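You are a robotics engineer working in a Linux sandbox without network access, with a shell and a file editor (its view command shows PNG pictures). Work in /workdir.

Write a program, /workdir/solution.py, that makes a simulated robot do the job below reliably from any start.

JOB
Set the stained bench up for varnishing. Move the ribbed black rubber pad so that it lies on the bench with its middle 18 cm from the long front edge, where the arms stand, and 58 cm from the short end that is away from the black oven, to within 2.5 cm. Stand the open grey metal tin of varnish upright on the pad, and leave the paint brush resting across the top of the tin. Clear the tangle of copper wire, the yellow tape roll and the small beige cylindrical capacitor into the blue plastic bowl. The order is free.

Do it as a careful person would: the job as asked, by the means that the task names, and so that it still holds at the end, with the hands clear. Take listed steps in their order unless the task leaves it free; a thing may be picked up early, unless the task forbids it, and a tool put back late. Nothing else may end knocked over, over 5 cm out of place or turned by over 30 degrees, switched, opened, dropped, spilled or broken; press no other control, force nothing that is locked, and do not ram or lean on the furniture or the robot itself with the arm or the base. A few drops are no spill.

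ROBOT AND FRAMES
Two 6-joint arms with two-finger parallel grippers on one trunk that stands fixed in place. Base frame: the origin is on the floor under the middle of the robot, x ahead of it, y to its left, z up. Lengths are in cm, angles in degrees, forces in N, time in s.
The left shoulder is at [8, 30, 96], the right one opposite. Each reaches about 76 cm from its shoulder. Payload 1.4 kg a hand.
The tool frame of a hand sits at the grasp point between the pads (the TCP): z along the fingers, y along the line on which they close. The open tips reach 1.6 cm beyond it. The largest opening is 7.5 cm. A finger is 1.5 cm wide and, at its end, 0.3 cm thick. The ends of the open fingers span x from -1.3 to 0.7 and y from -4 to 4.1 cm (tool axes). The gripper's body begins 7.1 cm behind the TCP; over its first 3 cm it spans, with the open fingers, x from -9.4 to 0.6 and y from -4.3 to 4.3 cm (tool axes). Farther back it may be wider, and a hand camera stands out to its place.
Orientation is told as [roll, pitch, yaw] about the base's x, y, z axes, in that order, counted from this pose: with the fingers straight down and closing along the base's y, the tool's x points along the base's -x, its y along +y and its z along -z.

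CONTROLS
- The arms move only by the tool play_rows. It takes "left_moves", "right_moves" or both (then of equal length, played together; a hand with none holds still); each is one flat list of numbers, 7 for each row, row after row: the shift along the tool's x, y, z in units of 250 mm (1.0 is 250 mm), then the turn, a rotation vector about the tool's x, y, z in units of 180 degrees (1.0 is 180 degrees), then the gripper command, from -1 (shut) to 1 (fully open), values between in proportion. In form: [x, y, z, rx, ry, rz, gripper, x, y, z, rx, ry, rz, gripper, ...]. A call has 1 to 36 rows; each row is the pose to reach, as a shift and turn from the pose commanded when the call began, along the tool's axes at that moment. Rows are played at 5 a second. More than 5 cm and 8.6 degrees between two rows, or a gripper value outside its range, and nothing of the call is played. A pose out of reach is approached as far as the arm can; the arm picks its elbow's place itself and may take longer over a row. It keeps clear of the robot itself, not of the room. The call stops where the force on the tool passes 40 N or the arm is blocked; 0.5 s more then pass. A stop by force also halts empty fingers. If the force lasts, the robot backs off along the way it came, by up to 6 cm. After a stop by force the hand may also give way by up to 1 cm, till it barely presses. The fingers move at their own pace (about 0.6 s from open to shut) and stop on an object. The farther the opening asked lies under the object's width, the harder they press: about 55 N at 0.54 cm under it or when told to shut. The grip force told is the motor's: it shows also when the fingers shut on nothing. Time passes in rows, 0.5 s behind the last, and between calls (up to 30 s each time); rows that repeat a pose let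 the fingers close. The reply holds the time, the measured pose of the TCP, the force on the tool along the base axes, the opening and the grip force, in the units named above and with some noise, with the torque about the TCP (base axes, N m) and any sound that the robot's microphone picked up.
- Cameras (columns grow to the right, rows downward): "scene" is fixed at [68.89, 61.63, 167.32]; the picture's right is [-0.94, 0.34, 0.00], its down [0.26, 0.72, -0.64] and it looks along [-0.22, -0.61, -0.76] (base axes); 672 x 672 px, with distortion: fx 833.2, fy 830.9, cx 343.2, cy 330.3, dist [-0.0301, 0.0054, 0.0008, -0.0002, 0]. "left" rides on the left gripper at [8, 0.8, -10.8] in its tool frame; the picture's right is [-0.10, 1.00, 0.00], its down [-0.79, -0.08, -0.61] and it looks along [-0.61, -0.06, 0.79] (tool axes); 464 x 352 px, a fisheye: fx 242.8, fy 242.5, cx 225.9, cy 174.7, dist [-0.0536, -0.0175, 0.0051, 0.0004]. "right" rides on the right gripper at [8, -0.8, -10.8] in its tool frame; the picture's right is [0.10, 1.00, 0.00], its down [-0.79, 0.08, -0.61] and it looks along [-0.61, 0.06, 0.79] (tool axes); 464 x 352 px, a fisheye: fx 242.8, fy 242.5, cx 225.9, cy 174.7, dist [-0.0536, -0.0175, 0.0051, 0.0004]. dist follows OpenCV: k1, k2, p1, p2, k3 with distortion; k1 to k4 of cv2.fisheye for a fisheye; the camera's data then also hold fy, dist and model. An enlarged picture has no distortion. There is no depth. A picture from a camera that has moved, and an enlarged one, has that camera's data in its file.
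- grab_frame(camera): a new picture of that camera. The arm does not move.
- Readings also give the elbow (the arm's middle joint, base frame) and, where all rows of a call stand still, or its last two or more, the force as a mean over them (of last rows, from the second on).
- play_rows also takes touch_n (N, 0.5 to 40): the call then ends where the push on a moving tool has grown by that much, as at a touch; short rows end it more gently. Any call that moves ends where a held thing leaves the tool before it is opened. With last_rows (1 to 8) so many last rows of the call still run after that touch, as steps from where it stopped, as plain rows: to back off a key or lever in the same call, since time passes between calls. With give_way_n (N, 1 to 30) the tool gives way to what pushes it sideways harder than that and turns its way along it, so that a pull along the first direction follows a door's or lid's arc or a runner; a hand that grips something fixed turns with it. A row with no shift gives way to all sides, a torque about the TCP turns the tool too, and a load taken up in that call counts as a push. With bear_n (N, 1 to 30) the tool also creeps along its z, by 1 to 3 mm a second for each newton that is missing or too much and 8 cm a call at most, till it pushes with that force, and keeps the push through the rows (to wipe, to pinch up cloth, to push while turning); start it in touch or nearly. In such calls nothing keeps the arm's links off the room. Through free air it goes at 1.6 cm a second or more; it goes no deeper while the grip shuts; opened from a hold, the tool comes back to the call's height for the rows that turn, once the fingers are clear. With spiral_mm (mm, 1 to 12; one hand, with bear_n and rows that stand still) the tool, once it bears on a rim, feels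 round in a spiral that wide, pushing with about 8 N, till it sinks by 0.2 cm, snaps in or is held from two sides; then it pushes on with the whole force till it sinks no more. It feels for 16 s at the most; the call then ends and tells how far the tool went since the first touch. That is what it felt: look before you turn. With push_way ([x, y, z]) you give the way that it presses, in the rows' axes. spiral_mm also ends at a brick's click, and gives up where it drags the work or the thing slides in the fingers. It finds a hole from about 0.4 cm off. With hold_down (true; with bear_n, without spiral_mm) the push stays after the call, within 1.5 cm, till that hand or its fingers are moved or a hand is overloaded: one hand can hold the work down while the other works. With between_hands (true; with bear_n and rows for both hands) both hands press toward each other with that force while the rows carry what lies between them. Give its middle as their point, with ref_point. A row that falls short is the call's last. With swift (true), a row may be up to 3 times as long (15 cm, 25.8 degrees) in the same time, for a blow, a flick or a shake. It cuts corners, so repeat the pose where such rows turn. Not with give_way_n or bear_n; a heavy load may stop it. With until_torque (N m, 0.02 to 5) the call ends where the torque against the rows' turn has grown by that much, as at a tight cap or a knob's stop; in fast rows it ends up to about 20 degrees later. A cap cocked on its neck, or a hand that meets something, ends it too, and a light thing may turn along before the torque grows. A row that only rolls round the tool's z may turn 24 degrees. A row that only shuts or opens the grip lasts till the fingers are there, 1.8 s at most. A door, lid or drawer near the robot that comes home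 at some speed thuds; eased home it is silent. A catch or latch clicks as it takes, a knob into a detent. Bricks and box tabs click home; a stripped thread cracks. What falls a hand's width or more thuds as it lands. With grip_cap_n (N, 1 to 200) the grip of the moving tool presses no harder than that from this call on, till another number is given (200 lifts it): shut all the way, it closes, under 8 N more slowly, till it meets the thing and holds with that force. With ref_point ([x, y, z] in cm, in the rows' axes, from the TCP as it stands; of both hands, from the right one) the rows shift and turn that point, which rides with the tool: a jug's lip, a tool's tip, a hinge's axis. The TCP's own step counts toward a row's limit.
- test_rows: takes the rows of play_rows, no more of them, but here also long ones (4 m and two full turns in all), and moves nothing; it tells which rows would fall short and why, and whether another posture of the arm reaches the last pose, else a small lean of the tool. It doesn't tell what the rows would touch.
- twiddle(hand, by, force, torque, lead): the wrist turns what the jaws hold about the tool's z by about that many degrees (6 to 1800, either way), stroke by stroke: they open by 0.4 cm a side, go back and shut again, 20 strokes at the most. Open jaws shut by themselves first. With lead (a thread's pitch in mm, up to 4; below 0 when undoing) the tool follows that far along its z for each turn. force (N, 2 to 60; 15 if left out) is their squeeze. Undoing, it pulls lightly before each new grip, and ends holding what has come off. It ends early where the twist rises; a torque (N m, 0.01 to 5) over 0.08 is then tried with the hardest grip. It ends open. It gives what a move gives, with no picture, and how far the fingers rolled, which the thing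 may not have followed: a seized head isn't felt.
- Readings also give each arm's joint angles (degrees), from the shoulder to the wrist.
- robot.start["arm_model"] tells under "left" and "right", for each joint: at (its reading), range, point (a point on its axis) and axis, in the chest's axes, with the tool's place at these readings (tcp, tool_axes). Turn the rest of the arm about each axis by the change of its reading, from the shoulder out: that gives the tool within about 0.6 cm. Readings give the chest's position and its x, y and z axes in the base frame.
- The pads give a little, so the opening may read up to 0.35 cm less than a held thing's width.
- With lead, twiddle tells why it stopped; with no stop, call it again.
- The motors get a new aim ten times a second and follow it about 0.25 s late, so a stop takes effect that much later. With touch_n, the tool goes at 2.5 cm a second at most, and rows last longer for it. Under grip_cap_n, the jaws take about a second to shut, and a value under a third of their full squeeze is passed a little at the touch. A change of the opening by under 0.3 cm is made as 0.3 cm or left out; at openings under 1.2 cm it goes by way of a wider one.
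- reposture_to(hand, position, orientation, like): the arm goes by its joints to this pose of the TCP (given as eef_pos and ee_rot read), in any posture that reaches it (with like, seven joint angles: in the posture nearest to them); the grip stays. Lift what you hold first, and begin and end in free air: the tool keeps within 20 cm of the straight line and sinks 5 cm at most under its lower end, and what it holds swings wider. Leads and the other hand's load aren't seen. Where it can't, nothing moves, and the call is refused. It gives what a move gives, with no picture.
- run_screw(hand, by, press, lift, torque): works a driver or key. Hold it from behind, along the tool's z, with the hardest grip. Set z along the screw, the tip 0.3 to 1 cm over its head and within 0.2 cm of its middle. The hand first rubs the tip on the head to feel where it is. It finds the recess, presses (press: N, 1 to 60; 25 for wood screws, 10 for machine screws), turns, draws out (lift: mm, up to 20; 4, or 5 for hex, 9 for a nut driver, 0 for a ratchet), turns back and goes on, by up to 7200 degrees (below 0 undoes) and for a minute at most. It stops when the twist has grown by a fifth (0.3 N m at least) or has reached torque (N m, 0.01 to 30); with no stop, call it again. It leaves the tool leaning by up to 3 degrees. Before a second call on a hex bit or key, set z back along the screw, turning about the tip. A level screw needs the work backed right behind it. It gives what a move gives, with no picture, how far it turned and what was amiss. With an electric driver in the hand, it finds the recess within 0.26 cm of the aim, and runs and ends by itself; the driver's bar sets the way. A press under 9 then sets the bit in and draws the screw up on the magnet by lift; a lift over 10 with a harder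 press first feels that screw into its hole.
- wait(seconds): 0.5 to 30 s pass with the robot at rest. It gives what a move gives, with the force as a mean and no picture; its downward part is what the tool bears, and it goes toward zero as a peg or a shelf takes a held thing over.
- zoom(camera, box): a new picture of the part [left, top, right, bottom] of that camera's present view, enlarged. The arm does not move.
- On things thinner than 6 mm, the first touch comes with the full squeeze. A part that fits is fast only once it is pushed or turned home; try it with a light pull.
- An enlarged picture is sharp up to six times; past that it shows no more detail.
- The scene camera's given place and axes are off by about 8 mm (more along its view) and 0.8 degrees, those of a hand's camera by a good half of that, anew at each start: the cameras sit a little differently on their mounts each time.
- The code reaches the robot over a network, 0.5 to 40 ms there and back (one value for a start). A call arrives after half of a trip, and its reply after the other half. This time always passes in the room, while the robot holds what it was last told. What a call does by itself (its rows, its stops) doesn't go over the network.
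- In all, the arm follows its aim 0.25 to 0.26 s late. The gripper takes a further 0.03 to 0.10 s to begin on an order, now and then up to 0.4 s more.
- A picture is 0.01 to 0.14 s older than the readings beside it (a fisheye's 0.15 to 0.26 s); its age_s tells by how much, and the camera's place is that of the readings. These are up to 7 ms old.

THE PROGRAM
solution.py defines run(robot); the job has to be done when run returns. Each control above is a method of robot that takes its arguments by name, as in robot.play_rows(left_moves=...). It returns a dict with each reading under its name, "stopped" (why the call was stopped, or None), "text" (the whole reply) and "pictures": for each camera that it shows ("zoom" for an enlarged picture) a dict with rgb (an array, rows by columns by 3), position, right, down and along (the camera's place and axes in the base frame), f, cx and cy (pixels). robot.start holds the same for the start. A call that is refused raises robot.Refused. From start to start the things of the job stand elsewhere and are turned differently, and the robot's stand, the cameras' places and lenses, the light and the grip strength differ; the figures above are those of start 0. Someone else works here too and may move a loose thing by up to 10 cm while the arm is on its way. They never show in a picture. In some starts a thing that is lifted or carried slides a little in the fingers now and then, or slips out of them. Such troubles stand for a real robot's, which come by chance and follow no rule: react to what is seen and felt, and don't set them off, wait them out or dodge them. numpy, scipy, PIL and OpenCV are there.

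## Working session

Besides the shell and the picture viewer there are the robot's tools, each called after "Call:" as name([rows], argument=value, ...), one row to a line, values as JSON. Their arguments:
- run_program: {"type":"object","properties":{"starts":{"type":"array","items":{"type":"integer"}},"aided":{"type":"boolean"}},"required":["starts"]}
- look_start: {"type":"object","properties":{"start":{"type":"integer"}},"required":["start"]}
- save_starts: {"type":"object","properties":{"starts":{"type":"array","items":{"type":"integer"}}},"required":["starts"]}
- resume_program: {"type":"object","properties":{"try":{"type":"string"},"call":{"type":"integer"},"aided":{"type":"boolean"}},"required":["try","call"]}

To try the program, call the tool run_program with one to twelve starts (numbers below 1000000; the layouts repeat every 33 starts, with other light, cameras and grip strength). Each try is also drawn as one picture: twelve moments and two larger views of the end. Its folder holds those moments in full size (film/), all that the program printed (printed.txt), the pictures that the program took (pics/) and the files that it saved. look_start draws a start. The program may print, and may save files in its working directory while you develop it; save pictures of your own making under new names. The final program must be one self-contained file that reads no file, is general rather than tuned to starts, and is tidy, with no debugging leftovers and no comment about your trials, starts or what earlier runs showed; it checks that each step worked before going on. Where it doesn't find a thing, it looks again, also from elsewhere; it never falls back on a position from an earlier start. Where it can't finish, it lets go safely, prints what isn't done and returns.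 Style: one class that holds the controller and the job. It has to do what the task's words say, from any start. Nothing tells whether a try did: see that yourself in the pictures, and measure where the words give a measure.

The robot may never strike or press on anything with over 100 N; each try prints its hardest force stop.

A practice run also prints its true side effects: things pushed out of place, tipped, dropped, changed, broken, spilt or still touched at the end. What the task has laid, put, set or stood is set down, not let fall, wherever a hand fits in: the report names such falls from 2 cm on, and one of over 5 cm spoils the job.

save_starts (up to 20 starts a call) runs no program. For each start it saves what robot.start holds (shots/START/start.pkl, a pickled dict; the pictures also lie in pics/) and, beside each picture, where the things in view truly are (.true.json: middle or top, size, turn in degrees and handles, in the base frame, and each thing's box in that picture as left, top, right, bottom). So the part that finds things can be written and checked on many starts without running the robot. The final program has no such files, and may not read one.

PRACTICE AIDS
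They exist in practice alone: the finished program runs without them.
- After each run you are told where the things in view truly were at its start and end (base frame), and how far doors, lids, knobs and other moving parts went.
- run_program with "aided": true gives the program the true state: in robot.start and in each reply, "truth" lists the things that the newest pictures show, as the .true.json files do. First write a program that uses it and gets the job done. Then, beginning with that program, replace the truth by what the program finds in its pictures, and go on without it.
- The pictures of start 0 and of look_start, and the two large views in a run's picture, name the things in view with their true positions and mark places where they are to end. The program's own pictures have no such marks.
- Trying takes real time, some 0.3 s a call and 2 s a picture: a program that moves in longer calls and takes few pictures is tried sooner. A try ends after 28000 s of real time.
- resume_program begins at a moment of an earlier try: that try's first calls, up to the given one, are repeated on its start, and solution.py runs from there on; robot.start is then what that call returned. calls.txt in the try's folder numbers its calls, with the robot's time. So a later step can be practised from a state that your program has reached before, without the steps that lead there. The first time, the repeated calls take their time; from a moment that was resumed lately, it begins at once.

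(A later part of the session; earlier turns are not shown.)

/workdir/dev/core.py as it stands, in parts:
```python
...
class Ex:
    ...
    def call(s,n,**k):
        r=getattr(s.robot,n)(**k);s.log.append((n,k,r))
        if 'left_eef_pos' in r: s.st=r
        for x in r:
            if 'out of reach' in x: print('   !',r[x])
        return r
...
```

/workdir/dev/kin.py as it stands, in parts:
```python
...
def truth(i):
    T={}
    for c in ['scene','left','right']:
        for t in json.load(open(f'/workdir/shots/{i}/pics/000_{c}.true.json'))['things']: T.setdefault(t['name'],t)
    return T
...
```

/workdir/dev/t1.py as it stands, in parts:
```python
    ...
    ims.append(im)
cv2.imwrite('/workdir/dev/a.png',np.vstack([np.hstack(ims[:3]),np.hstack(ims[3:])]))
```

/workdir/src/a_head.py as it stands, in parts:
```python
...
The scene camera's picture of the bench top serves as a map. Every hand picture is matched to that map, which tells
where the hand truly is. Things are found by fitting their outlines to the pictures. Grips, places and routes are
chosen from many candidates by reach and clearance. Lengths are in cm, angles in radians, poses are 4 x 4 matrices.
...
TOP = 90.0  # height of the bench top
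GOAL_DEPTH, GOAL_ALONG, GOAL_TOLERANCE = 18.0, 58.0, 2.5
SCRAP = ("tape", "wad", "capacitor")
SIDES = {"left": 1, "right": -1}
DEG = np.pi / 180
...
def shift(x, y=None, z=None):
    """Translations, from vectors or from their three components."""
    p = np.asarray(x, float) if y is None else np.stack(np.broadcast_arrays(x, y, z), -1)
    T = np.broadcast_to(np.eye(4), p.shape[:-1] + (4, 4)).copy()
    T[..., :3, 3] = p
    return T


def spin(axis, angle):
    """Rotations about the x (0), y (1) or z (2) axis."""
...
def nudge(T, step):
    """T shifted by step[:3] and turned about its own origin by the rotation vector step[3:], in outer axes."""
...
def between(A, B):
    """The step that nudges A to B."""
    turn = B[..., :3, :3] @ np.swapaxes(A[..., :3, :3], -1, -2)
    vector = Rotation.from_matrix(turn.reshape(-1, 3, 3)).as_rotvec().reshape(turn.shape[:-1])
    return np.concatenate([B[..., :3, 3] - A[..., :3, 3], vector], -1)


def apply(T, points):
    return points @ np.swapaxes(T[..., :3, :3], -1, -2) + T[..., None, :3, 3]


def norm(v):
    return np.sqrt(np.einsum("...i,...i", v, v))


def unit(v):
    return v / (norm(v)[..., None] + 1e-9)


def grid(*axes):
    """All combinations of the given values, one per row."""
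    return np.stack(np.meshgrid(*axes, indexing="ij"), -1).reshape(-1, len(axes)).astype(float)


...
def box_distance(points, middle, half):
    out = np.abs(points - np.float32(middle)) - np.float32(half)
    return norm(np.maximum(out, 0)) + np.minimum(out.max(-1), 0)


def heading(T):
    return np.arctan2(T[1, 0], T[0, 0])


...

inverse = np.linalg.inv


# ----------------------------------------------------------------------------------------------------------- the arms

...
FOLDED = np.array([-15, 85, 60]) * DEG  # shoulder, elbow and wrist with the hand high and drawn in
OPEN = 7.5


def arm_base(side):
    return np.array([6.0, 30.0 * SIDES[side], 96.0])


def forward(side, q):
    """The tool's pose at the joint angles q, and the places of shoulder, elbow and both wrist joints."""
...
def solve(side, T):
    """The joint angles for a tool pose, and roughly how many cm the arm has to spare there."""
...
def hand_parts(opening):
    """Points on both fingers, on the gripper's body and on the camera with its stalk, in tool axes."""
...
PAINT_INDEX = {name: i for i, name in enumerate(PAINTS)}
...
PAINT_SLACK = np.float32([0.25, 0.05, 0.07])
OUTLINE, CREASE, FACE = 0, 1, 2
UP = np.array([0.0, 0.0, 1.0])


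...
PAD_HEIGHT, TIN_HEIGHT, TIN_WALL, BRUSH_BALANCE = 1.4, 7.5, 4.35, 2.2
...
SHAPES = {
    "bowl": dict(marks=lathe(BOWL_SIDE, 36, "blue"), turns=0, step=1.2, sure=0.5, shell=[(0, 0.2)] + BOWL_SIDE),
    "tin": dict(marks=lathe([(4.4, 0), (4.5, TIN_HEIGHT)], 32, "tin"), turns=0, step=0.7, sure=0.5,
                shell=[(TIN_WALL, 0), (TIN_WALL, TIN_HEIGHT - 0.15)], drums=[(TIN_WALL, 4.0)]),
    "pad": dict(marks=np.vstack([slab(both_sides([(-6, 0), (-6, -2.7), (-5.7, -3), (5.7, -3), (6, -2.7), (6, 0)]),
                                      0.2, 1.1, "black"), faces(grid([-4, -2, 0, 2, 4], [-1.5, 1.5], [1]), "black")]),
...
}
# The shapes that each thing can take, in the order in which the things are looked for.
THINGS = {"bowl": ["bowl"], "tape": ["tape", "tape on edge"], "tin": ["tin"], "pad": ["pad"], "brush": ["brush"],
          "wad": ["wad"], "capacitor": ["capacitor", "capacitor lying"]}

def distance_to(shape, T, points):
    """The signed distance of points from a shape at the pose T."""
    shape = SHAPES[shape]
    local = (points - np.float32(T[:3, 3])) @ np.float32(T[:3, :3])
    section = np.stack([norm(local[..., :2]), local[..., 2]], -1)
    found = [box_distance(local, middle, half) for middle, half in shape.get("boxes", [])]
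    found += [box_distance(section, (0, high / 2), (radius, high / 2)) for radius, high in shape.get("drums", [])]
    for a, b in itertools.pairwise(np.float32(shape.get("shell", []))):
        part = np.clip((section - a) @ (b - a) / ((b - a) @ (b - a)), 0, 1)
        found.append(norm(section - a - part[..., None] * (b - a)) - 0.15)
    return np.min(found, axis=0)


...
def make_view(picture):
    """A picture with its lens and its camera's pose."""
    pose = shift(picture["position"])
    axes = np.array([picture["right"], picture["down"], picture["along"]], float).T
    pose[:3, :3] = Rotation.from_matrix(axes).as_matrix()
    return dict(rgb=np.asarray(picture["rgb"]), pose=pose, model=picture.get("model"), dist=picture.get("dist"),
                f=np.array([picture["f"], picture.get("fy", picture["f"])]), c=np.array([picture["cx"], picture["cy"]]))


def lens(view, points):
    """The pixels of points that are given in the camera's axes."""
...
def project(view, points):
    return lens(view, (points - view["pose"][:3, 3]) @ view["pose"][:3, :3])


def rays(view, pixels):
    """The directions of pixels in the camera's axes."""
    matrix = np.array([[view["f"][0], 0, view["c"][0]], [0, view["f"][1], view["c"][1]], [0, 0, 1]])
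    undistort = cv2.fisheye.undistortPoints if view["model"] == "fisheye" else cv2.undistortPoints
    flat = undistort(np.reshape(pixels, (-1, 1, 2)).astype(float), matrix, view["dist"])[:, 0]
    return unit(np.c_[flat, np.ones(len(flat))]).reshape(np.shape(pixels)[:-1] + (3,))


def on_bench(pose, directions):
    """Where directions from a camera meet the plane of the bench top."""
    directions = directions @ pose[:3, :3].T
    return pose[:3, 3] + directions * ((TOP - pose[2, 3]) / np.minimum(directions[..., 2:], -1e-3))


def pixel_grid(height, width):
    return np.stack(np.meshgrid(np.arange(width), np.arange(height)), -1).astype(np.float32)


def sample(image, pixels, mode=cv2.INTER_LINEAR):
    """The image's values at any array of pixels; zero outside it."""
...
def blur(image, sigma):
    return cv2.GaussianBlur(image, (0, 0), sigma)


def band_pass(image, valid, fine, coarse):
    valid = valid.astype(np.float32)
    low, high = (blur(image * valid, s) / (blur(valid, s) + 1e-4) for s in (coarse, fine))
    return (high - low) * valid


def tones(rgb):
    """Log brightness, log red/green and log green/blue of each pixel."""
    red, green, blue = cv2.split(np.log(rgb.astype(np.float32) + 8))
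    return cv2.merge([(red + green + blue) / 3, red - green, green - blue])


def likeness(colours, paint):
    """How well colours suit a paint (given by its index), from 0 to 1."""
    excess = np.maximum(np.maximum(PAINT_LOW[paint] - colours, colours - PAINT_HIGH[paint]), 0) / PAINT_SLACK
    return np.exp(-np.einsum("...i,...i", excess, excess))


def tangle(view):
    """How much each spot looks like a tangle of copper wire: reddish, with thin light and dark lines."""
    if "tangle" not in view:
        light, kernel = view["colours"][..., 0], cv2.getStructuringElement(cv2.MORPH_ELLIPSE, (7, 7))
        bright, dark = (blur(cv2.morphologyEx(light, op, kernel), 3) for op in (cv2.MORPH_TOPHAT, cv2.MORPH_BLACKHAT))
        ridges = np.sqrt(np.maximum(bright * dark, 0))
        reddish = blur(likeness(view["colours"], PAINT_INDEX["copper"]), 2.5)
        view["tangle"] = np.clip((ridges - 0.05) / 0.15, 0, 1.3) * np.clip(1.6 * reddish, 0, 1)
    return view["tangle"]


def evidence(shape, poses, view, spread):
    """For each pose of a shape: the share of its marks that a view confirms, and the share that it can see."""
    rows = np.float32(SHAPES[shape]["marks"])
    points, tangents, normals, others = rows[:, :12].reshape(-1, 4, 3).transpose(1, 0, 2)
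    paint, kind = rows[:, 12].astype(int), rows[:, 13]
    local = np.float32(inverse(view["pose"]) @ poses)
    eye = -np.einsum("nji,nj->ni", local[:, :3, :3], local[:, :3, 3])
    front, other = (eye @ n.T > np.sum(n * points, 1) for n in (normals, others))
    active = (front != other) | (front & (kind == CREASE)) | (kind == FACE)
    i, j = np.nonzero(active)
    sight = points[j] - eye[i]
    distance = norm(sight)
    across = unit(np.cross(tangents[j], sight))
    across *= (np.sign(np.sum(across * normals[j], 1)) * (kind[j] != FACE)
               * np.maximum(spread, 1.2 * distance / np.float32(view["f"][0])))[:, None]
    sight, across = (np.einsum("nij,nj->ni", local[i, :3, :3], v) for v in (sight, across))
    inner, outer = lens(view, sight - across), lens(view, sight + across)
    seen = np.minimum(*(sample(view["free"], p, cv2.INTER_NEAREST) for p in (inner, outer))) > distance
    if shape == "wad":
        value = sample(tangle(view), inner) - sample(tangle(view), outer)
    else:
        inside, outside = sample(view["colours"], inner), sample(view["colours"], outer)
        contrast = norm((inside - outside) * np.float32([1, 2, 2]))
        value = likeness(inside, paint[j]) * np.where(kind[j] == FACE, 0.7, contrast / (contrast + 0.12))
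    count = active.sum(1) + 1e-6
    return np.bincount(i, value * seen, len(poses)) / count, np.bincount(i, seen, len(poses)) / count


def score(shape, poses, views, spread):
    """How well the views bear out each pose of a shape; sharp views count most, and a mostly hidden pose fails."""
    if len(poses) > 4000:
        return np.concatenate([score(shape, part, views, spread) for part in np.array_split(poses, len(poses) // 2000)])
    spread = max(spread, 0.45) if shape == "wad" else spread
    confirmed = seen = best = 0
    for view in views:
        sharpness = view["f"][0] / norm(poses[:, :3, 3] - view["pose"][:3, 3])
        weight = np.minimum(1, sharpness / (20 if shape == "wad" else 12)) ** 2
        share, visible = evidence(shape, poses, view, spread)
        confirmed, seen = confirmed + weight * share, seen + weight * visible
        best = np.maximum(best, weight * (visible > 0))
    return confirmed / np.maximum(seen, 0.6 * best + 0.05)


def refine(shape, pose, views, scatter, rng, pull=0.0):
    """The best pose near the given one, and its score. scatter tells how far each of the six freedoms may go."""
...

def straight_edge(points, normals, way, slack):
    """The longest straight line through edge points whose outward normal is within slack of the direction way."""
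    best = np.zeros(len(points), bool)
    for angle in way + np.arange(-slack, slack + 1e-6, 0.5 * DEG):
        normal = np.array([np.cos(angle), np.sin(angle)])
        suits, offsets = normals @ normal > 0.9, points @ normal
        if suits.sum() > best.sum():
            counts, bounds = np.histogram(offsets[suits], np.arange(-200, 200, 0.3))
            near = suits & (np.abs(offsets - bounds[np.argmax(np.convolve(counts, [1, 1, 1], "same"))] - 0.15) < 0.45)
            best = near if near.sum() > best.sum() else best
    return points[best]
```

```bash
cd /workdir; cat > src/b_job.py <<'E'


# ------------------------------------------------------------------------------------------------------------ the job

class BenchJob:
    """The controller of both arms, what is known of the bench and the things on it, and the job.

    A step that does not work raises RuntimeError; the job then looks again and goes on from what it sees.
    """

    def __init__(self, robot):
        self.robot, self.state = robot, robot.start
        self.rng = np.random.default_rng(0)
        cameras = {name: make_view(picture) for name, picture in robot.start["pictures"].items()}
        self.cameras, self.scene_pose = cameras, cameras["scene"]["pose"]
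        self.mount = {side: inverse(self.reading(side)) @ cameras[side]["pose"] for side in SIDES}
        self.command = {side: self.reading(side) for side in SIDES}
        self.opening = {side: OPEN for side in SIDES}
        self.error = {side: np.zeros(6) for side in SIDES}  # nudges the read pose to the true one
        self.trim = {side: np.zeros(6) for side in SIDES}  # added to the command against sag and friction
        self.located = set()  # the hands that have been located on the map
        self.parked = set()
        # The bench's axes start at the front corner of its free end, x to the back. "way" is the sign of y towards
        # the oven, which begins after "length". Until the bench has been seen, they mark the space ahead of the robot.
        self.bench, self.way, self.length = shift(40, 30, TOP), -1, 45
        self.map = None
        self.things = {}  # name: (shape, pose)
        self.held = None  # (side, name, shape, pose in tool axes)
        self.cleared = {}  # the scrap that lies in the bowl, with its place there

    # ---------------------------------------------------------------------------------------------------------- moving

    def reading(self, side):
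        T = shift(self.state[f"{side}_eef_pos"])
        T[:3, :3] = Rotation.from_euler("xyz", self.state[f"{side}_ee_rot"], degrees=True).as_matrix() * [-1, 1, -1]
        return T

    def hand(self, side):
        """The true pose of a tool."""
        return nudge(self.reading(side), self.error[side])

    def width(self, side):
        return self.state[f"{side}_gripper_width"]

    def joints(self, side, poses):
        """Joint angles and spare reach for true tool poses."""
        return solve(side, nudge(poses, -self.error[side]))

    def play(self, side, commands, openings):
        """Plays commanded poses and openings as rows."""
        start = self.command[side]
        steps = between(np.eye(4), inverse(start) @ commands) / np.repeat([25, np.pi], 3)
        rows = np.c_[steps, np.clip(2 * np.asarray(openings) / OPEN - 1, -1, 1)]
        self.state = self.robot.play_rows(**{f"{side}_moves": rows.ravel().tolist()})
        self.command[side], self.opening[side] = commands[-1], openings[-1]
        short = [self.state[key] for key in self.state if "out of reach" in key]
        if self.state["stopped"] or short:
            self.command[side], self.trim[side] = self.reading(side), np.zeros(6)
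            raise RuntimeError(f"the {side} arm stopped: {self.state['stopped'] or short[0]}")

    def follow(self, side, path, pace):
        """Moves a tool through true poses at up to pace cm a row, starting and ending gently."""
        self.parked.discard(side)
        path = np.concatenate([self.command[side][None], nudge(path, self.trim[side] - self.error[side])])
        steps = between(path[:-1], path[1:])
        rows = np.maximum(norm(steps[:, :3]) / pace, norm(steps[:, 3:]) / (min(3.5 * pace, 7.5) * DEG)) + 1e-6
        marks_at = np.r_[0, np.cumsum(rows)]
        for part in np.array_split(np.linspace(0, marks_at[-1], int(marks_at[-1]) + 2)[1:], 1 + marks_at[-1] // 30):
            before = 2 * part[0] - part[1] if len(part) > 1 else 0
            if len(part) > 2:
                part = np.r_[before + np.array([0.15, 0.5]) * (part[0] - before), part[:-1],
                             part[-1] - np.array([0.5, 0.15, 0]) * (part[0] - before)]
            i = np.clip(np.searchsorted(marks_at, part) - 1, 0, len(rows) - 1)
            commands = nudge(path[i], steps[i] * ((part - marks_at[i]) / rows[i])[:, None])
            self.play(side, commands, np.full(len(part), self.opening[side]))

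    def settle(self, side, target, tolerance, rounds=8):
        """Trims the command until the soft arm has come to the target."""
        for _ in range(rounds):
            miss = between(self.hand(side), target)
            if norm(miss[:3]) < tolerance and norm(miss[3:]) < 1.5 * DEG + 0.05 * tolerance:
                return
            self.trim[side] = np.clip(self.trim[side] + 0.9 * miss, -TRIM_LIMIT, TRIM_LIMIT)
            self.follow(side, target[None], 1.5)

    def move(self, side, target, tolerance=None, pace=1.0, rounds=8):
        self.follow(side, target[None], pace)
        if tolerance:
            self.settle(side, target, tolerance, rounds)

    def set_fingers(self, side, opening, rows=1):
        """Opens or shuts the fingers in so many equal steps."""
        openings = np.r_[np.linspace(self.width(side), opening, rows + 1)[1:], opening]
        self.play(side, np.tile(self.command[side], (len(openings), 1, 1)), openings)

    def clearance(self, side, poses, opening, close=(), carrying=None):
        """How far hand, arm and load stay from everything at each tool pose; "close" names what the tips go for."""
        parts = hand_parts(opening)
        tips = np.vstack(parts[:2])
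        if carrying is not None and not close:
            tips = np.vstack([tips, apply(self.held[3], skin(self.held[2]))])
        points = np.float32(apply(poses, np.vstack([tips, *parts[2:]])))
        leeway = np.float32(np.arange(points.shape[1]) < len(tips))
        places = forward(side, self.joints(side, poses)[0])[1]
        links = np.float32(np.einsum("kj,njc->nkc", LINK_POINTS, places))
        found = [(points[..., 2] - TOP + 2 * leeway * bool(close)).min(1),
                 self.from_furniture(points).min(1) - 1, self.from_furniture(links).min(1) - LINK_RADIUS]
        for name, (shape, pose) in self.things.items():
            distances = np.full(len(poses), 20.0)
            near = norm(poses[:, :3, 3] - pose[:3, 3]) < 34
            bonus = leeway * (1.5 if name in close and name != "bowl" else 0)
            distances[near] = (distance_to(shape, pose, points[near]) + bonus).min(1)
            found.append(distances)
        return np.min(found, axis=0)

    def from_furniture(self, points):
        """The distance of points from the oven and from the wall behind the bench."""
        local = apply(inverse(self.bench), points)
        oven = box_distance(local, (OVEN_DEPTH + 40, self.way * (self.length + 40), 0), (40, 40, OVEN_HEIGHT))
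        return np.minimum(oven, BENCH_DEPTH - local[..., 0])

    def routes(self, side, goal, level):
        """Candidate paths of a tool to a goal; with level, only those that keep its load the same way up."""
        start, t = self.hand(side), np.linspace(0, 1, 33)
        centre = shift(self.held[3][:3, 3] if self.held else np.zeros(3))
        a, b = start @ centre, goal @ centre
        step = between(a, b)
        sideways = unit(np.cross(step[:3], UP))
        found = []
        for height, bow in grid([0, 3, 5, 7.5, 10, 13, 17], [0, 5, -5, 11, -11, 18, -18]):
            path = nudge(a, t[:, None] * step)
            path[:, :3, 3] += np.sin(np.pi * t)[:, None] * bow * sideways
            path = np.concatenate([np.tile(a, (4, 1, 1)), path, np.tile(b, (4, 1, 1))])
            rise = np.minimum(np.minimum(np.arange(41), np.arange(41)[::-1]) / 4, 1)
            path[:, 2, 3] += rise * np.maximum(TOP + height - path[:, 2, 3], 0)
            found.append(path @ inverse(centre))
        if not level:
            t = np.linspace(0, 1, 41)[:, None]
            q0, q1 = self.joints(side, np.array([start, goal]))[0]
            for fold, wait in grid([0, 0.2, 0.4, 0.7, 1], [0, 0.12, 0.25]):
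                q = q0 + np.clip((t - wait) / (1 - 2 * wait), 0, 1) * (q1 - q0)
                q[:, 1:4] += fold * np.clip(np.minimum(t, 1 - t) / 0.3, 0, 1) * (FOLDED - q[:, 1:4])
                found.append(nudge(forward(side, q)[0], self.error[side]))
        return np.array(found)

    def best_route(self, side, goal):
        """The shortest of the routes that keep well clear of everything, or None."""
        level = self.held is not None and self.held[1] not in SCRAP
        paths = self.routes(side, goal, level)
        spare = self.joints(side, paths)[1]
        paths = paths[spare.min(1) >= min(0.5, spare[0, 0] - 0.05, spare[0, -1] - 0.05)]
        if not len(paths):
            return None
        room = self.clearance(side, paths.reshape(-1, 4, 4), self.width(side), carrying=self.held)
        room = room.reshape(len(paths), -1)
        steps = between(paths[:, :-1], paths[:, 1:])
        lengths = norm(steps[..., :3]) + 10 * norm(steps[..., 3:])
        crowding = 12 * np.exp(-(room[:, 1:] + room[:, :-1]) / 2 / (0.8 if self.held else 1.6))
        cost = np.sum(lengths * (1 + crowding), 1)
        if self.held:
            load = (paths @ self.held[3])[:, 1:, :3, 3]
            cost += np.sum(lengths * (load[..., 2] - TOP), 1) * (0.4 if level else 0.03)
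            if "tin" in self.things and not level:
                cost += 5 * np.sum(lengths * (norm((load - self.things["tin"][1][:3, 3])[..., :2]) < 8), 1)
        cost[room.min(1) < min(0.8, room[0, 0] - 0.2, room[0, -1] - 0.2)] = np.inf
        return paths[np.argmin(cost)] if np.isfinite(cost.min()) else None

    def travel(self, side, goal):
        """Takes a tool to a goal by a clear route, with the other arm out of the way."""
        for other in set(SIDES) - {side}:
            self.park(other)
        route = self.best_route(side, goal)
        if route is None:
            raise RuntimeError(f"no clear route for the {side} arm")
        self.trim[side] = np.r_[0, 0, np.clip(self.trim[side][2], 0.3, 1.2) if self.held else 0.3, 0, 0, 0]
        self.follow(side, route[1:], PACE.get(self.held[1], 3.0) if self.held else 4.5)

    def park(self, side):
        """Folds an arm away to its side, out of the scene camera's view of the bench."""
        if side in self.parked:
            return
        goal = nudge(forward(side, np.r_[SIDES[side] * 90, -30, 105, 75, 0, 0] * DEG)[0], self.error[side])
        route = self.best_route(side, goal) if self.map else None
        if route is None:
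            start = self.hand(side)
            raised = shift(0, 0, max(0, TOP + 12 - start[2, 3])) @ start
            q0, q1 = self.joints(side, np.array([raised, goal]))[0]
            q = np.linspace([q0, np.r_[q0[0], q1[1:4], q0[4:]]], [np.r_[q0[0], q1[1:4], q0[4:]], q1], 15, axis=1)
            route = nudge(forward(side, q.reshape(-1, 6))[0], self.error[side])
        self.trim[side] = np.zeros(6)
        self.follow(side, route, 4.5)
        self.parked.add(side)

    # --------------------------------------------------------------------------------------------------------- looking

    def on_top(self, points, margin=0.0):
        """Which points lie over the free part of the bench top, at least margin inside it."""
        depth, length = np.moveaxis(apply(inverse(self.bench), points)[..., :2] * [1, self.way], -1, 0)
        return np.minimum(np.minimum(depth, BENCH_DEPTH - depth), np.minimum(length, self.length - length)) > margin

    def bench_points(self, spacing, margin=0.0):
        local = grid(np.arange(-margin, BENCH_DEPTH, spacing), np.arange(-margin, self.length + margin, spacing), [0])
        return apply(self.bench, local * [1, self.way, 1])

    def prepare(self, view, own=None):
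        """Marks where the robot is in a view's way, and tells its colours relative to the bench's wood."""
        view["free"] = np.full(view["colours"].shape[:2], np.inf, np.float32)
        for side in [own] if own else SIDES:
            parts = [apply(self.hand(side), part) for part in hand_parts(self.width(side))[:3 if own else 4]]
            places = forward(side, self.joints(side, self.hand(side))[0])[1]
            parts += [] if own else [np.vstack(places[i:i + 2, None] + 5 * unit(CUBE)) for i in range(3)]
            for part in parts:
                cover(view, part, 0, 0.25 if own else 1.5)
        if own:
            view["rays"] = rays(view, pixel_grid(*view["free"].shape)).astype(np.float32)
            view["free"][view["rays"][..., 2] < np.cos(54 * DEG)] = 0
        pixels = project(view, self.bench_points(0.5))
        colours = sample(view["colours"], pixels)[sample(self.among(view)["free"], pixels, cv2.INTER_NEAREST) == np.inf]
        colours = colours if len(colours) > 50 else view["colours"][::4, ::4].reshape(-1, 3)
        colours = colours[np.argsort(colours[:, 0])][len(colours) * 5 // 10:len(colours) * 9 // 10]
        view["colours"] = view["colours"] - np.median(colours, axis=0)
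        return view

    def among(self, view, *but):
        """The view with the known things, but for the named ones, marked as being in the way."""
        view = dict(view, free=view["free"].copy())
        things = dict(self.things)
        if self.held:
            side, name, shape, pose = self.held
            things[name] = shape, self.hand(side) @ pose
        for name, (shape, pose) in things.items():
            if name not in but:
                points = apply(pose, skin(shape))
                cover(view, points, norm(points.mean(0) - view["pose"][:3, 3]) - 1, 0.3)
        return view

    def scene_look(self, points=None, tiles=1):
        """A scene picture; with points, an enlarged one of them, pieced together from tiles x tiles parts."""
        plain = dict(self.cameras["scene"], pose=self.scene_pose)
        size, boxes = len(plain["colours"]), []
        if points is not None:
            pixels = np.clip(project(plain, points), 0, size)
            span = np.clip(np.ptp(pixels, axis=0).max(), tiles * size / 5, size) // tiles
            corner = np.clip((pixels.min(0) + pixels.max(0) - span * tiles) / 2, 0, size - span * tiles) // 1
            boxes = [np.r_[at, at + span].astype(int).tolist() for at in corner + span * grid(*[range(tiles)] * 2)]
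        parts = [make_view(self.robot.zoom(camera="scene", box=box)["pictures"]["zoom"]) for box in boxes]
        if len(parts) == 1:
            view = parts[0]
        else:
            view = make_view(self.robot.grab_frame(camera="scene")["pictures"]["scene"])
            view = pieced_together(view, parts, corner, size / span, size * tiles) if parts else view
        return self.prepare(dict(view, pose=self.scene_pose))

    def hand_look(self, side):
        """A picture from a hand, placed on the map; that also tells where the hand truly is."""
        self.state = self.robot.wait(seconds=0.5)
        view = make_view(self.robot.grab_frame(camera=side)["pictures"][side])
        view = self.prepare(dict(view, pose=self.hand(side) @ self.mount[side]), side)
        view["side"], view["reading"] = side, self.reading(side)
        self.register(view, side)
        return view

    def make_map(self, view):
        """Keeps the pattern of the bare bench top from a scene view."""
        view = self.among(view)
        wood = cv2.resize(likeness(view["colours"][::4, ::4], PAINT_INDEX["wood"]), view["free"].shape[::-1])
        bare = (view["free"] == np.inf) & (cv2.blur(wood, (151, 151)) > 0.2)
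        self.map = dict(view, pattern=blur(pattern(view), 1.0), bare=bare.astype(np.uint8))

    def matches(self, view, reach):
        """Spots of the map, and the pixels near their expected ones at which a hand's view shows them."""
        ground = on_bench(view["pose"], view["rays"])
        pixels = project(self.map, ground).astype(np.float32)
        expected = cv2.remap(self.map["pattern"], cv2.resize(pixels, None, fx=2, fy=2), None, cv2.INTER_LINEAR)
        expected = cv2.resize(expected, None, fx=0.5, fy=0.5, interpolation=cv2.INTER_AREA)
        free = view["free"] == np.inf
        valid = free & (cv2.remap(self.map["bare"], pixels, None, cv2.INTER_NEAREST) > 0) & self.on_top(ground, 0.5)
        valid &= view["rays"] @ view["pose"][2, :3] < -0.2
        spots, found = patch_matches(band_pass(expected, valid, 0.9, 5), band_pass(pattern(view), free, 0.9, 5),
                                     valid, reach)
        return ground[spots[:, 1], spots[:, 0]], found

    def register(self, view, side):
        """Finds the hand's true pose from the bench's pattern in its view. Without a good match the old error stays."""
        known = side in self.located
        tool, step = self.hand(side), np.zeros(6)
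        slack = np.repeat([0.5, 1.2 * DEG] if known else [1.5, 5 * DEG], 3)
        trial = self.among(view)

        def misses(step):
            return project(dict(view, pose=nudge(tool, step) @ self.mount[side]), points) - pixels

        for reach in (24, 8, 4) if known else (45, 10, 4):
            trial["pose"] = nudge(tool, step) @ self.mount[side]
            points, pixels = self.matches(trial, reach)
            if len(points) < 10:
                return
            if reach > 10:
                errors = misses(step)
                agree = np.array([norm(errors - e) < 4 + 0.15 * reach for e in errors])
                points, pixels = (array[agree[agree.sum(1).argmax()]] for array in (points, pixels))
            step = least_squares(lambda x: np.r_[misses(x).ravel() / 0.7, x / slack], step, x_scale=slack,
                                 loss="cauchy", f_scale=4 if reach > 10 else 1.2).x
        good = norm(misses(step)) < 1.2
        view["fit"] = good.sum(), len(good)
        if good.sum() >= max(12, 0.4 * len(good)):
            self.error[side] = between(self.reading(side), nudge(tool, step))
            self.located.add(side)
            view["pose"] = self.hand(side) @ self.mount[side]
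            view["links"] = unit(apply(inverse(self.map["pose"]), points[good])), pixels[good]

    def vantage(self, side, points, weights, distance):
        """A tool pose from which the hand's camera sees the points well, from about that distance."""
        aim = np.average(points, axis=0, weights=weights) - arm_base(side)
        middle = np.r_[np.arctan2(aim[1], aim[0]), np.array([20, 75, 60, 0, 0]) * DEG]
        q = middle + self.rng.uniform(-1, 1, (30000, 6)) * np.array([45, 35, 45, 25, 45, 110]) * DEG
        poses = nudge(forward(side, q)[0], self.error[side])
        cameras = poses @ self.mount[side]
        keep = (self.joints(side, poses)[1] > 1.5) & self.on_top(cameras[:, :3, 3], 7) & (poses[:, 2, 3] > TOP + 12)
        q, poses, cameras = q[keep], poses[keep], cameras[keep]
        local = apply(inverse(cameras), points)
        across, down = np.moveaxis(local[..., :2] / norm(local)[..., None], -1, 0)
        inside = np.minimum(0.72 - np.hypot(across, down), np.minimum(down + 0.58, 0.12 * np.abs(across) - down))
        steep = (cameras[:, None, 2, 3] - points[:, 2]) / norm(local)
        sharp = np.minimum(distance / norm(local), 1) * np.minimum(steep / 0.75, 1) * (local[..., 2] > 0)
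        worth = (np.clip(inside / 0.08 + 0.3, 0, 1) * sharp) @ weights / np.sum(weights)
        worth -= 0.02 * norm(q - self.joints(side, self.hand(side))[0])
        best = poses[np.argsort(-worth)[:300]]
        best = best[self.clearance(side, best, OPEN) > 4] if len(best) else best
        return best[0] if len(best) else None

    def look_at(self, side, points, weights=None, distance=28):
        """Takes a hand to where it sees the points, and looks; None if it has no such place."""
        pose = self.vantage(side, points, np.ones(len(points)) if weights is None else weights, distance)
        if pose is None:
            return None
        self.travel(side, pose)
        return self.hand_look(side)

    # ------------------------------------------------------------------------------------------------------- the bench

    def fit_bench(self, views):
        """Finds the front edge, the oven and the free end in the views. Tells whether the free end was seen."""
        wood, dark, border, normals, behind = (np.concatenate(c) for c in zip(*map(top_outline, views)))
        facing = np.sum(border * normals, 1) < 0
        front = straight_edge(border[facing & behind], normals[facing & behind], np.pi, 60 * DEG)
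        sharp = len(front) > 100
        front = front if sharp else straight_edge(border[facing], normals[facing], np.pi, 60 * DEG)
        if len(front) < 40:
            raise RuntimeError("the bench's front edge is not in view")
        inward = np.linalg.svd(front - front.mean(0), full_matrices=False)[2][1]
        inward *= np.sign(inward[0])
        axes = np.array([inward, [-inward[1], inward[0]]])
        edge = np.array([np.median(front @ inward), 0])
        wood, dark = wood @ axes.T - edge, dark @ axes.T - edge
        strips = [wood[np.abs(wood[:, 0] - depth) < 1, 1] for depth in range(24, 56, 2)]
        ends = np.array([(strip.min(), strip.max()) for strip in strips if len(strip)]).reshape(-1, 2)
        if not len(ends):
            raise RuntimeError("the bench's top is not in view")
        ends = np.percentile(ends[:, 0], 25), np.percentile(ends[:, 1], 75)
        if self.map is None:
            dark = dark[np.abs(dark[:, 0] - 40) < 16, 1]
            self.way = -1 if np.sum(np.abs(dark - ends[0] + 8) < 8) >= np.sum(np.abs(dark - ends[1] - 8) < 8) else 1
        oven, free_end = ends[::-self.way]
        outward = -self.way * axes[1]
        beyond = behind & (border @ outward > -self.way * free_end - 4) & (np.abs(border @ inward - edge[0] - 30) < 28)
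        end = straight_edge(border[beyond], normals[beyond], np.arctan2(outward[1], outward[0]), 1.5 * DEG)
        if len(end) > 60:
            free_end = np.median(end[end @ inward <= np.percentile(end @ inward, 60)] @ axes[1])
        self.bench = shift(*(np.array([edge[0], free_end]) @ axes), TOP) @ spin(2, np.arctan2(inward[1], inward[0]))
        self.length = abs(oven - free_end)
        return sharp and len(end) > 60

    def goal(self):
        return apply(self.bench, np.array([[GOAL_DEPTH, self.way * GOAL_ALONG, 0]]))[0]

    def fit_mount(self, view):
        """Sets the camera's place on the hand by where its picture shows the open fingertips."""
        side = view["side"]
        bare = dict(view, free=np.full_like(view["free"], np.inf))
        pose, rating = refine("fingers", view["pose"] @ inverse(self.mount[side]), [bare],
                              [0.3] * 3 + [0.4 * DEG] * 3, self.rng, 0.01)
        return rating, inverse(pose) @ view["pose"]

    def adjust(self, views):
        """Corrects the places of the scene camera and of the hand views together, so that all of them agree."""
        views = [view for view in views if "links" in view]
        slack = np.repeat([[1.0, 0.7 * DEG]] + [[0.7, 3 * DEG]] * 2 + [[0.4, 0.8 * DEG]] * len(views), 3, axis=1)
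        given = self.cameras["scene"]["pose"]

        def poses(x):
            steps = x.reshape(-1, 6) * slack
            errors = [steps[1 + list(SIDES).index(view["side"])] + step for view, step in zip(views, steps[3:])]
            return nudge(given, steps[0]), errors, [nudge(view["reading"], error) @ self.mount[view["side"]]
                                                    for view, error in zip(views, errors)]

        def misses(x):
            scene, _, cameras = poses(x)
            return np.concatenate([x] + [(project(dict(view, pose=camera), on_bench(scene, view["links"][0]))
                                          - view["links"][1]).ravel() for view, camera in zip(views, cameras)])

        self.scene_pose, errors, cameras = poses(least_squares(misses, np.zeros(slack.size)).x)
        self.map["pose"] = self.scene_pose
        for view, error, camera in zip(views, errors, cameras):
            view["pose"], self.error[view["side"]] = camera, error

    def survey(self):
        """Measures the bench and the cameras, and finds the things."""
        for side in SIDES:
            self.park(side)
        self.fit_bench([self.scene_look()])
        scene = self.scene_look(self.bench_points(4), 3)
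        self.find_all([scene], ["bowl", "tin", "pad", "brush"])
        self.make_map(scene)
        views, measured = [], 0
        near, far = sorted(SIDES, key=lambda side: SIDES[side] * self.way)

        def look(side, depths, lengths):
            view = self.look_at(side, apply(self.bench, grid(depths, lengths, [0]) * [1, self.way, 1]), distance=34)
            views.extend([view] if view and "links" in view else [])
            return self.fit_bench([scene] + views)

        look(near, [0, 10, 20, 30, 40], np.arange(-60, -15, 10) + self.length)
        for attempt in range(5):
            measured += look(near, [0, 10, 20, 30], [-5, 5, 15, 25, 35])
            if measured > 1:
                break
        look(near, [0, 10, 20, 30, 40], [35, 45, 55, 65, 75])
        look(far, [0, 10, 20, 30], [45, 55, 65, 75, 85])
        look(far, [0, 10, 20, 30], [55, 65, 75, 85])
        for side in SIDES:
            fits = [self.fit_mount(view) for view in views if view["side"] == side]
            steps = [between(self.mount[side], mount) for rating, mount in fits if rating > SHAPES["fingers"]["sure"]]
            self.mount[side] = nudge(self.mount[side], np.median(steps, axis=0) if steps else np.zeros(6))
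        self.adjust(views)
        scene["pose"] = self.scene_pose
        if not self.fit_bench([scene] + views):
            raise RuntimeError("the bench's edges could not be measured")
        self.find_all([scene] + views, THINGS)
        self.make_map(scene)

    # ------------------------------------------------------------------------------------------------------ the things

    def resting(self, name, poses):
        """The poses, each raised to the height of what would carry the thing there."""
        poses = poses.copy()
        poses[:, 2, 3] = TOP
        middles = (poses @ shift(BRUSH_BALANCE * (name == "brush"), 0, 0))[:, :3, 3]
        for carrier, reach, height in (("pad", -0.5, PAD_HEIGHT), ("tin", 0, TIN_HEIGHT)):
            if carrier in self.things and name not in ("bowl", "pad", carrier) and (carrier == "pad" or name == "brush"):
                shape, pose = self.things[carrier]
                level = middles + (pose[2, 3] + 0.7 - TOP) * UP
                poses[distance_to(shape, pose, level) < reach, 2, 3] = pose[2, 3] + height
        return poses

    def fit(self, name, shape, pose, views, scatter):
        """The best resting pose of a shape near the given one, and how far its score lies above a sure one."""
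        turn = scatter / SHAPES[shape]["size"] * bool(SHAPES[shape]["turns"])
        pose, rating = refine(shape, pose, views, [scatter, scatter, 0, 0, 0, turn], self.rng)
        return pose, rating - SHAPES[shape]["sure"]

    def search(self, name, views, centre=None, radius=None):
        """Looks for a thing all over the bench, or round a centre. Gives (margin, shape, pose) of the best fit."""
        found = [(-1, None, None)]
        for shape in THINGS[name]:
            step, turns, size = (SHAPES[shape][key] for key in ("step", "turns", "size"))
            points = self.bench_points(step, 3)
            keep = np.min([norm(points - arm_base(side)) for side in SIDES], axis=0) < 88
            keep &= centre is None or norm((points - centre)[:, :2]) < radius
            for other, (other_shape, pose) in self.things.items():
                if other != name and other != "pad" and (name, other) not in (("pad", "tin"), ("brush", "tin")):
                    keep &= distance_to(other_shape, pose, points + 0.7 * UP) > 0
            angles = np.linspace(0, turns * DEG, 1 + int(turns * DEG * size / step / 1.5), endpoint=False)
            poses = self.resting(name, (shift(points[keep])[:, None] @ spin(2, angles)).reshape(-1, 4, 4))
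            for stride, count in ((7, 3000), (1, 300)):
                poses = poses[np.argsort(-score(shape, poses, views, 0.7 * step, stride))[:count]]
            for _ in range(4):
                if len(poses):
                    pose, margin = self.fit(name, shape, poses[0], views, 0.7 * step)
                    found.append((margin, shape, pose))
                    poses = poses[norm((poses - poses[0])[:, :3, :2].reshape(-1, 6)) * size
                                  + norm((poses - poses[0])[:, :3, 3]) > 3]
        return max(found, key=lambda candidate: candidate[0])

    def find_all(self, views, names):
        for name in names:
            margin, shape, pose = self.search(name, [self.among(view, name) for view in views])
            self.things.pop(name, None)
            if margin > 0:
                self.things[name] = shape, pose
E
python3 - <<'E'
s=open('/workdir/src/a_head.py').read()
s=s.replace('''SCRAP = ("tape", "wad", "capacitor")
''','''BENCH_DEPTH = 65.0
OVEN_DEPTH, OVEN_HEIGHT = 10.0, 55.0  # the space kept clear for the oven begins this far behind the front edge
SCRAP = ("tape", "wad", "capacitor")
PACE = {"tin": 1.2, "pad": 2.0, "brush": 2.0}  # cm a row
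''')
s=s.replace('''OPEN = 7.5
''','''OPEN = 7.5
TRIM_LIMIT = np.repeat([2.5, 6 * DEG], 3)
LINK_RADIUS = 5.0
LINK_POINTS = np.array([(0, 1, 0, 0), (0, 0.75, 0.25, 0), (0, 0.5, 0.5, 0), (0, 0.25, 0.75, 0), (0, 0, 1, 0), (0, 0, 0, 1)])
''')
s=s.replace('''inverse = np.linalg.inv
''','''inverse = np.linalg.inv
UP = np.array([0.0, 0.0, 1.0])
CUBE = grid(*[[-1, 0, 1]] * 3)
''').replace('''OUTLINE, CREASE, FACE = 0, 1, 2
UP = np.array([0.0, 0.0, 1.0])
''','''OUTLINE, CREASE, FACE = 0, 1, 2
''')
s=s.replace('''# The shapes that each''','''for entry in SHAPES.values():
    entry["marks"] = np.float32(np.random.default_rng(0).permutation(entry["marks"]))
    entry["size"] = norm(entry["marks"][:, :2]).max()
# The shapes that each''')
s=s.replace('''def distance_to(''','''def skin(shape):
    """Points spread over a shape's surface."""
    points = SHAPES[shape]["marks"][:, :3]
    return points[np.unique(np.round(points / (0.2 * SHAPES[shape]["size"] + 0.5)), axis=0, return_index=True)[1]]


def distance_to(''')
s=s.replace('''    return dict(rgb=np.asarray(picture["rgb"]), pose=pose, model=picture.get("model"), dist=picture.get("dist"),
                f=np.array([picture["f"], picture.get("fy", picture["f"])]), c=np.array([picture["cx"], picture["cy"]]))
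''','''    return dict(colours=tones(np.asarray(picture["rgb"])), pose=pose, model=picture.get("model"),
                dist=picture.get("dist"), f=np.array([picture["f"], picture.get("fy", picture["f"])]),
                c=np.array([picture["cx"], picture["cy"]]), cache={})


def lens_matrix(view):
    return np.array([[view["f"][0], 0, view["c"][0]], [0, view["f"][1], view["c"][1]], [0, 0, 1]])


def pieced_together(plain, parts, corner, zoom, size):
    """One enlarged view of a plain picture, from the given corner on, made sharp by enlarged parts of it."""
    view = dict(plain, model=None, dist=None, f=plain["f"] * zoom, c=(plain["c"] - corner) * zoom)
    maps = cv2.initUndistortRectifyMap(lens_matrix(plain), plain["dist"], None, lens_matrix(view), (size, size),
                                       cv2.CV_32FC1)
    colours = view["colours"] = cv2.remap(plain["colours"], *maps, cv2.INTER_LINEAR, borderMode=cv2.BORDER_REPLICATE)
    for part in parts:
        warp = (lens_matrix(view) @ inverse(lens_matrix(part)))[:2]
        inside = cv2.warpAffine(np.ones_like(part["colours"][..., 0]), warp, (size, size)) > 0.999
        piece = cv2.warpAffine(part["colours"], warp, (size, size))[inside]
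        colours[inside] = piece - np.median((piece - colours[inside])[::11], axis=0)
    return view
''')
s=s.replace('''    matrix = np.array([[view["f"][0], 0, view["c"][0]], [0, view["f"][1], view["c"][1]], [0, 0, 1]])
    undistort''','''    undistort''').replace('astype(float), matrix, view','astype(float), lens_matrix(view), view')
s=s.replace('''def tones(rgb):''','''def cover(view, points, distance, margin):
    """Notes that the view ends at that distance within margin cm of the hull of the points."""
    local = apply(inverse(view["pose"]), points)
    local = local[local[:, 2] > 0.2 * norm(local)]
    if len(local):
        pixels = lens(view, local[:, None] + margin * unit(CUBE[1::3])).reshape(-1, 2)
        hull = cv2.convexHull(np.clip(pixels, -9999, 9999).astype(np.int32))
        inside = cv2.fillConvexPoly(np.zeros(view["free"].shape, np.uint8), hull, 1) > 0
        view["free"][inside] = np.minimum(view["free"][inside], distance)


def patch_matches(expected, image, valid, reach, half=11):
    """Distinct spots of the expected picture, and where within reach pixels the image shows each of them."""
    usable = cv2.erode(np.pad(valid[half:-half, half:-half], half).astype(np.uint8), np.ones((half + 4,) * 2))
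    corners = cv2.goodFeaturesToTrack(expected, 220, 0.002, 10, mask=usable, blockSize=7)
    padded, window = np.pad(image, reach + half), 2 * (reach + half) + 1
    spots, found = [], []
    for x, y in [] if corners is None else corners[:, 0].astype(int):
        patch = expected[y - half:y + half + 1, x - half:x + half + 1]
        rating = cv2.matchTemplate(padded[y:y + window, x:x + window], patch, cv2.TM_CCOEFF_NORMED)
        _, best, _, (i, j) = cv2.minMaxLoc(rating)
        if best > 0.6 and 0 < i < 2 * reach and 0 < j < 2 * reach:
            before, after = np.array([[rating[j, i - 1], rating[j - 1, i]], [rating[j, i + 1], rating[j + 1, i]]])
            spots.append((x, y))
            found.append((before - after) / (2 * (before + after - 2 * best) - 1e-9) + (x + i - reach, y + j - reach))
    return np.array(spots, int).reshape(-1, 2), np.array(found).reshape(-1, 2)


def pattern(view):
    """The grey picture in which stains and grain show best."""
    return np.log(np.exp(view["colours"] @ np.float32([1, -0.13, -0.07])) + 0.08)


def tones(rgb):''')
s=s.replace('''    if "tangle" not in view:''','''    if "tangle" not in view["cache"]:''').replace('''        view["tangle"] = np.clip(''','''        view["cache"]["tangle"] = np.clip(''').replace('''    return view["tangle"]''','''    return view["cache"]["tangle"]''')
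s=s.replace('def evidence(shape, poses, view, spread):','def evidence(shape, poses, view, spread, stride=1):').replace('''rows = np.float32(SHAPES[shape]["marks"])''','''rows = SHAPES[shape]["marks"][::stride]''')
s=s.replace('def score(shape, poses, views, spread):','def score(shape, poses, views, spread, stride=1):').replace('''        return np.concatenate([score(shape, part, views, spread) for part in np.array_split(poses, len(poses) // 2000)])''','''        parts = np.array_split(poses, len(poses) // 2000)
        return np.concatenate([score(shape, part, views, spread, stride) for part in parts])''').replace('evidence(shape, poses, view, spread)\n        conf','evidence(shape, poses, view, spread, stride)\n        conf')
s=s.replace('''def straight_edge(''','''def top_outline(view, cell=0.25):
    """A view in the plane of the bench top: its wooden points, its black points, and the border of the wood with the
    outward normal and whether that points away from the camera, so that no side face can show there."""
    plan = np.stack(np.meshgrid(np.arange(-20, 120, cell), np.arange(-90, 140, cell), [TOP]), -1)[:, :, 0]
    pixels = project(view, plan)
    colours = sample(view["colours"], pixels)
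    seen = sample(view["free"], pixels, cv2.INTER_NEAREST) > 0
    seen &= view["pose"][2, 3] - TOP > 0.35 * norm(plan - view["pose"][:3, 3])
    wood = cv2.morphologyEx(np.uint8(seen & (likeness(colours, PAINT_INDEX["wood"]) > 0.5)), cv2.MORPH_OPEN,
                            np.ones((3, 3)))
    contours = cv2.findContours(wood, cv2.RETR_EXTERNAL, cv2.CHAIN_APPROX_NONE)[0]
    wood = cv2.drawContours(0 * wood, [c for c in contours if cv2.contourArea(c) * cell ** 2 > 150], -1, 1, cv2.FILLED)
    normals = -unit(np.stack(np.gradient(blur(np.float32(wood), 3))[::-1], -1))
    border = (wood > cv2.erode(wood, np.ones((3, 3)))) & (cv2.erode(np.uint8(seen), np.ones((7, 7))) > 0)
    points, normals = plan[border, :2] + cell / 2 * normals[border], normals[border]
    dark = seen & (likeness(colours, PAINT_INDEX["black"]) > 0.5)
    behind = np.sum((points - view["pose"][:2, 3]) * normals, 1) > 2
    return plan[wood > 0, :2], plan[dark, :2], points, normals, behind


def straight_edge(''')
open('/workdir/src/a_head.py','w').write(s)
E
cat > build.sh <<'E'
#!/bin/bash
# usage: build.sh [dev tail]
cd /workdir
cat src/a_head.py src/b_job.py src/c_work.py > dev/sol.py
cp dev/sol.py solution.py
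if [ -n "$1" ]; then cat dev/$1.py >> solution.py; fi
E
chmod +x build.sh; cat > src/c_work.py <<'E'


def run(robot):
    BenchJob(robot).survey()
E
./build.sh
cat > dev/t9.py <<'E'
import sys;sys.path.insert(0,'/workdir/dev')
from sol import *
from kin import load,truth
import time,types
def corner(T):
    b=T['varnishing bench top'];a=np.radians(b['yaw']+90);R=np.array([[np.cos(a),-np.sin(a)],[np.sin(a),np.cos(a)]])
    return np.array(b['top'][:2])+R@[-32.5,75],a
for i in range(33):
    s=load(i);J=BenchJob(types.SimpleNamespace(start=s));t=time.time()
    v=J.prepare(dict(J.cameras['scene']))
    try: ok=J.fit_bench([v])
    except RuntimeError as e: print(i,e);continue
    c,a=corner(truth(i));B=shift(*c,TOP)@spin(2,a);d=inverse(B)@J.bench
    print(i,ok,J.way,'front %.1f end %.1f ang %.1f oven %.1f'%(d[0,3]+50*np.sin(heading(d)),d[1,3],heading(d)/DEG,J.length-d[1,3]),'cam',apply(inverse(B),v['pose'][None,:3,3]).round()[0],'%.1fs'%(time.time()-t))
E
python3 dev/t9.py
```

```text
0 False -1 front -0.7 end -23.2 ang -0.2 oven 95.4 cam [34.  2. 77.] 0.2s
1 False -1 front 0.5 end 3.4 ang 0.0 oven 97.5 cam [ 41.  52. 134.] 0.2s
2 False -1 front 21.9 end -28.4 ang 0.3 oven 96.7 cam [-24.  -9.  78.] 0.2s
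3 False -1 front 34.8 end -15.9 ang 29.8 oven 82.2 cam [-1. 27. 63.] 0.2s
4 False -1 front -1.2 end -28.0 ang -0.0 oven 96.0 cam [38. -1. 73.] 0.1s
5 False -1 front 0.8 end -19.3 ang 0.0 oven 98.8 cam [44.  9. 66.] 0.1s
6 False -1 front -8.2 end -14.3 ang 0.1 oven 94.4 cam [ 52. -20.  93.] 0.1s
7 False -1 front -0.4 end -18.2 ang -0.0 oven 95.5 cam [10.  6. 88.] 0.2s
8 False -1 front 42.1 end -1.6 ang -18.4 oven 58.0 cam [ -25. -124.   67.] 0.2s
9 False -1 front 1.0 end -13.5 ang 0.5 oven 96.7 cam [19. 23. 62.] 0.2s
10 False -1 front -3.2 end 3.7 ang 0.3 oven 116.2 cam [ -19. -120.  113.] 0.2s
11 False -1 front -15.6 end -8.6 ang -0.2 oven 142.1 cam [15. -7. 87.] 0.2s
12 True -1 front -16.1 end -1.6 ang 0.5 oven 90.8 cam [  48. -102.   87.] 0.2s
13 False -1 front -0.2 end -24.3 ang 0.0 oven 95.8 cam [39.  6. 75.] 0.1s
14 False -1 front 0.8 end -7.0 ang -0.1 oven 95.9 cam [24. 18. 73.] 0.2s
15 False -1 front -3.0 end -2.2 ang -0.8 oven 89.7 cam [ -12. -105.   91.] 0.2s
16 False -1 front 21.4 end 3.5 ang 0.5 oven 65.9 cam [ -19. -136.  118.] 0.2s
17 False -1 front -2.1 end -14.0 ang -0.7 oven 96.7 cam [33.  4. 80.] 0.1s
18 True -1 front -11.8 end 1.3 ang 0.7 oven 96.0 cam [   8. -100.   82.] 0.1s
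19 False -1 front 0.6 end -10.3 ang 0.4 oven 95.8 cam [22. -0. 87.] 0.1s
20 False -1 front -14.0 end -17.6 ang -0.5 oven 102.8 cam [26. -1. 82.] 0.1s
21 False -1 front 0.1 end -7.6 ang -0.2 oven 91.6 cam [43. 46. 81.] 0.1s
22 False -1 front 0.1 end -23.0 ang 0.2 oven 96.9 cam [24.  0. 78.] 0.1s
23 False -1 front -30.9 end -1.1 ang -0.0 oven 128.0 cam [ -65. -118.   68.] 0.1s
24 False -1 front -8.7 end -24.2 ang 0.1 oven 99.1 cam [33. -2. 81.] 0.1s
25 False -1 front 0.4 end -9.8 ang -1.2 oven 103.7 cam [ -7. -12.  87.] 0.1s
26 False -1 front 21.8 end -24.1 ang 1.3 oven 98.6 cam [-22.   8.  75.] 0.1s
27 False -1 front -0.2 end -26.8 ang 0.0 oven 93.1 cam [42.  2. 69.] 0.1s
28 False -1 front 0.8 end -16.8 ang 0.0 oven 94.0 cam [30. -4. 84.] 0.1s
29 False -1 front 1.0 end -29.9 ang 0.5 oven 94.5 cam [32.  4. 63.] 0.1s
30 False -1 front 0.7 end -0.1 ang -0.9 oven 120.6 cam [ -10. -115.   86.] 0.1s
31 False -1 front -2.3 end -29.1 ang -0.8 oven 98.4 cam [37.  4. 66.] 0.1s
32 False -1 front -7.2 end -28.2 ang 0.4 oven 175.3 cam [ 40. -20.  79.] 0.1s
```

```bash
cd /workdir; cat > dev/t10.py <<'E'
import sys;sys.path.insert(0,'/workdir/dev')
from sol import *
from kin import load,truth
import time,types
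ims=[]
for i in map(int,sys.argv[1:]):
    s=load(i);J=BenchJob(types.SimpleNamespace(start=s))
    v=J.prepare(dict(J.cameras['scene']))
    im=np.array(s['pictures']['scene']['rgb']).copy()
    w=likeness(v['colours'],0)>.5
    im[w,1]=np.minimum(im[w,1].astype(int)+50,255);im[v['free']==0,2]=255
    cv2.putText(im,str(i),(5,35),0,1.3,(255,255,0),2)
    ims.append(cv2.resize(im,(448,448),interpolation=cv2.INTER_AREA))
im=np.vstack([np.hstack(ims[j:j+4]) for j in range(0,len(ims),4)])
cv2.imwrite('dev/a.png',im[...,::-1])
E
python3 dev/t10.py 2 3 6 8 10 11 12 16 18 23 30 32
```

```text
(no output)
```

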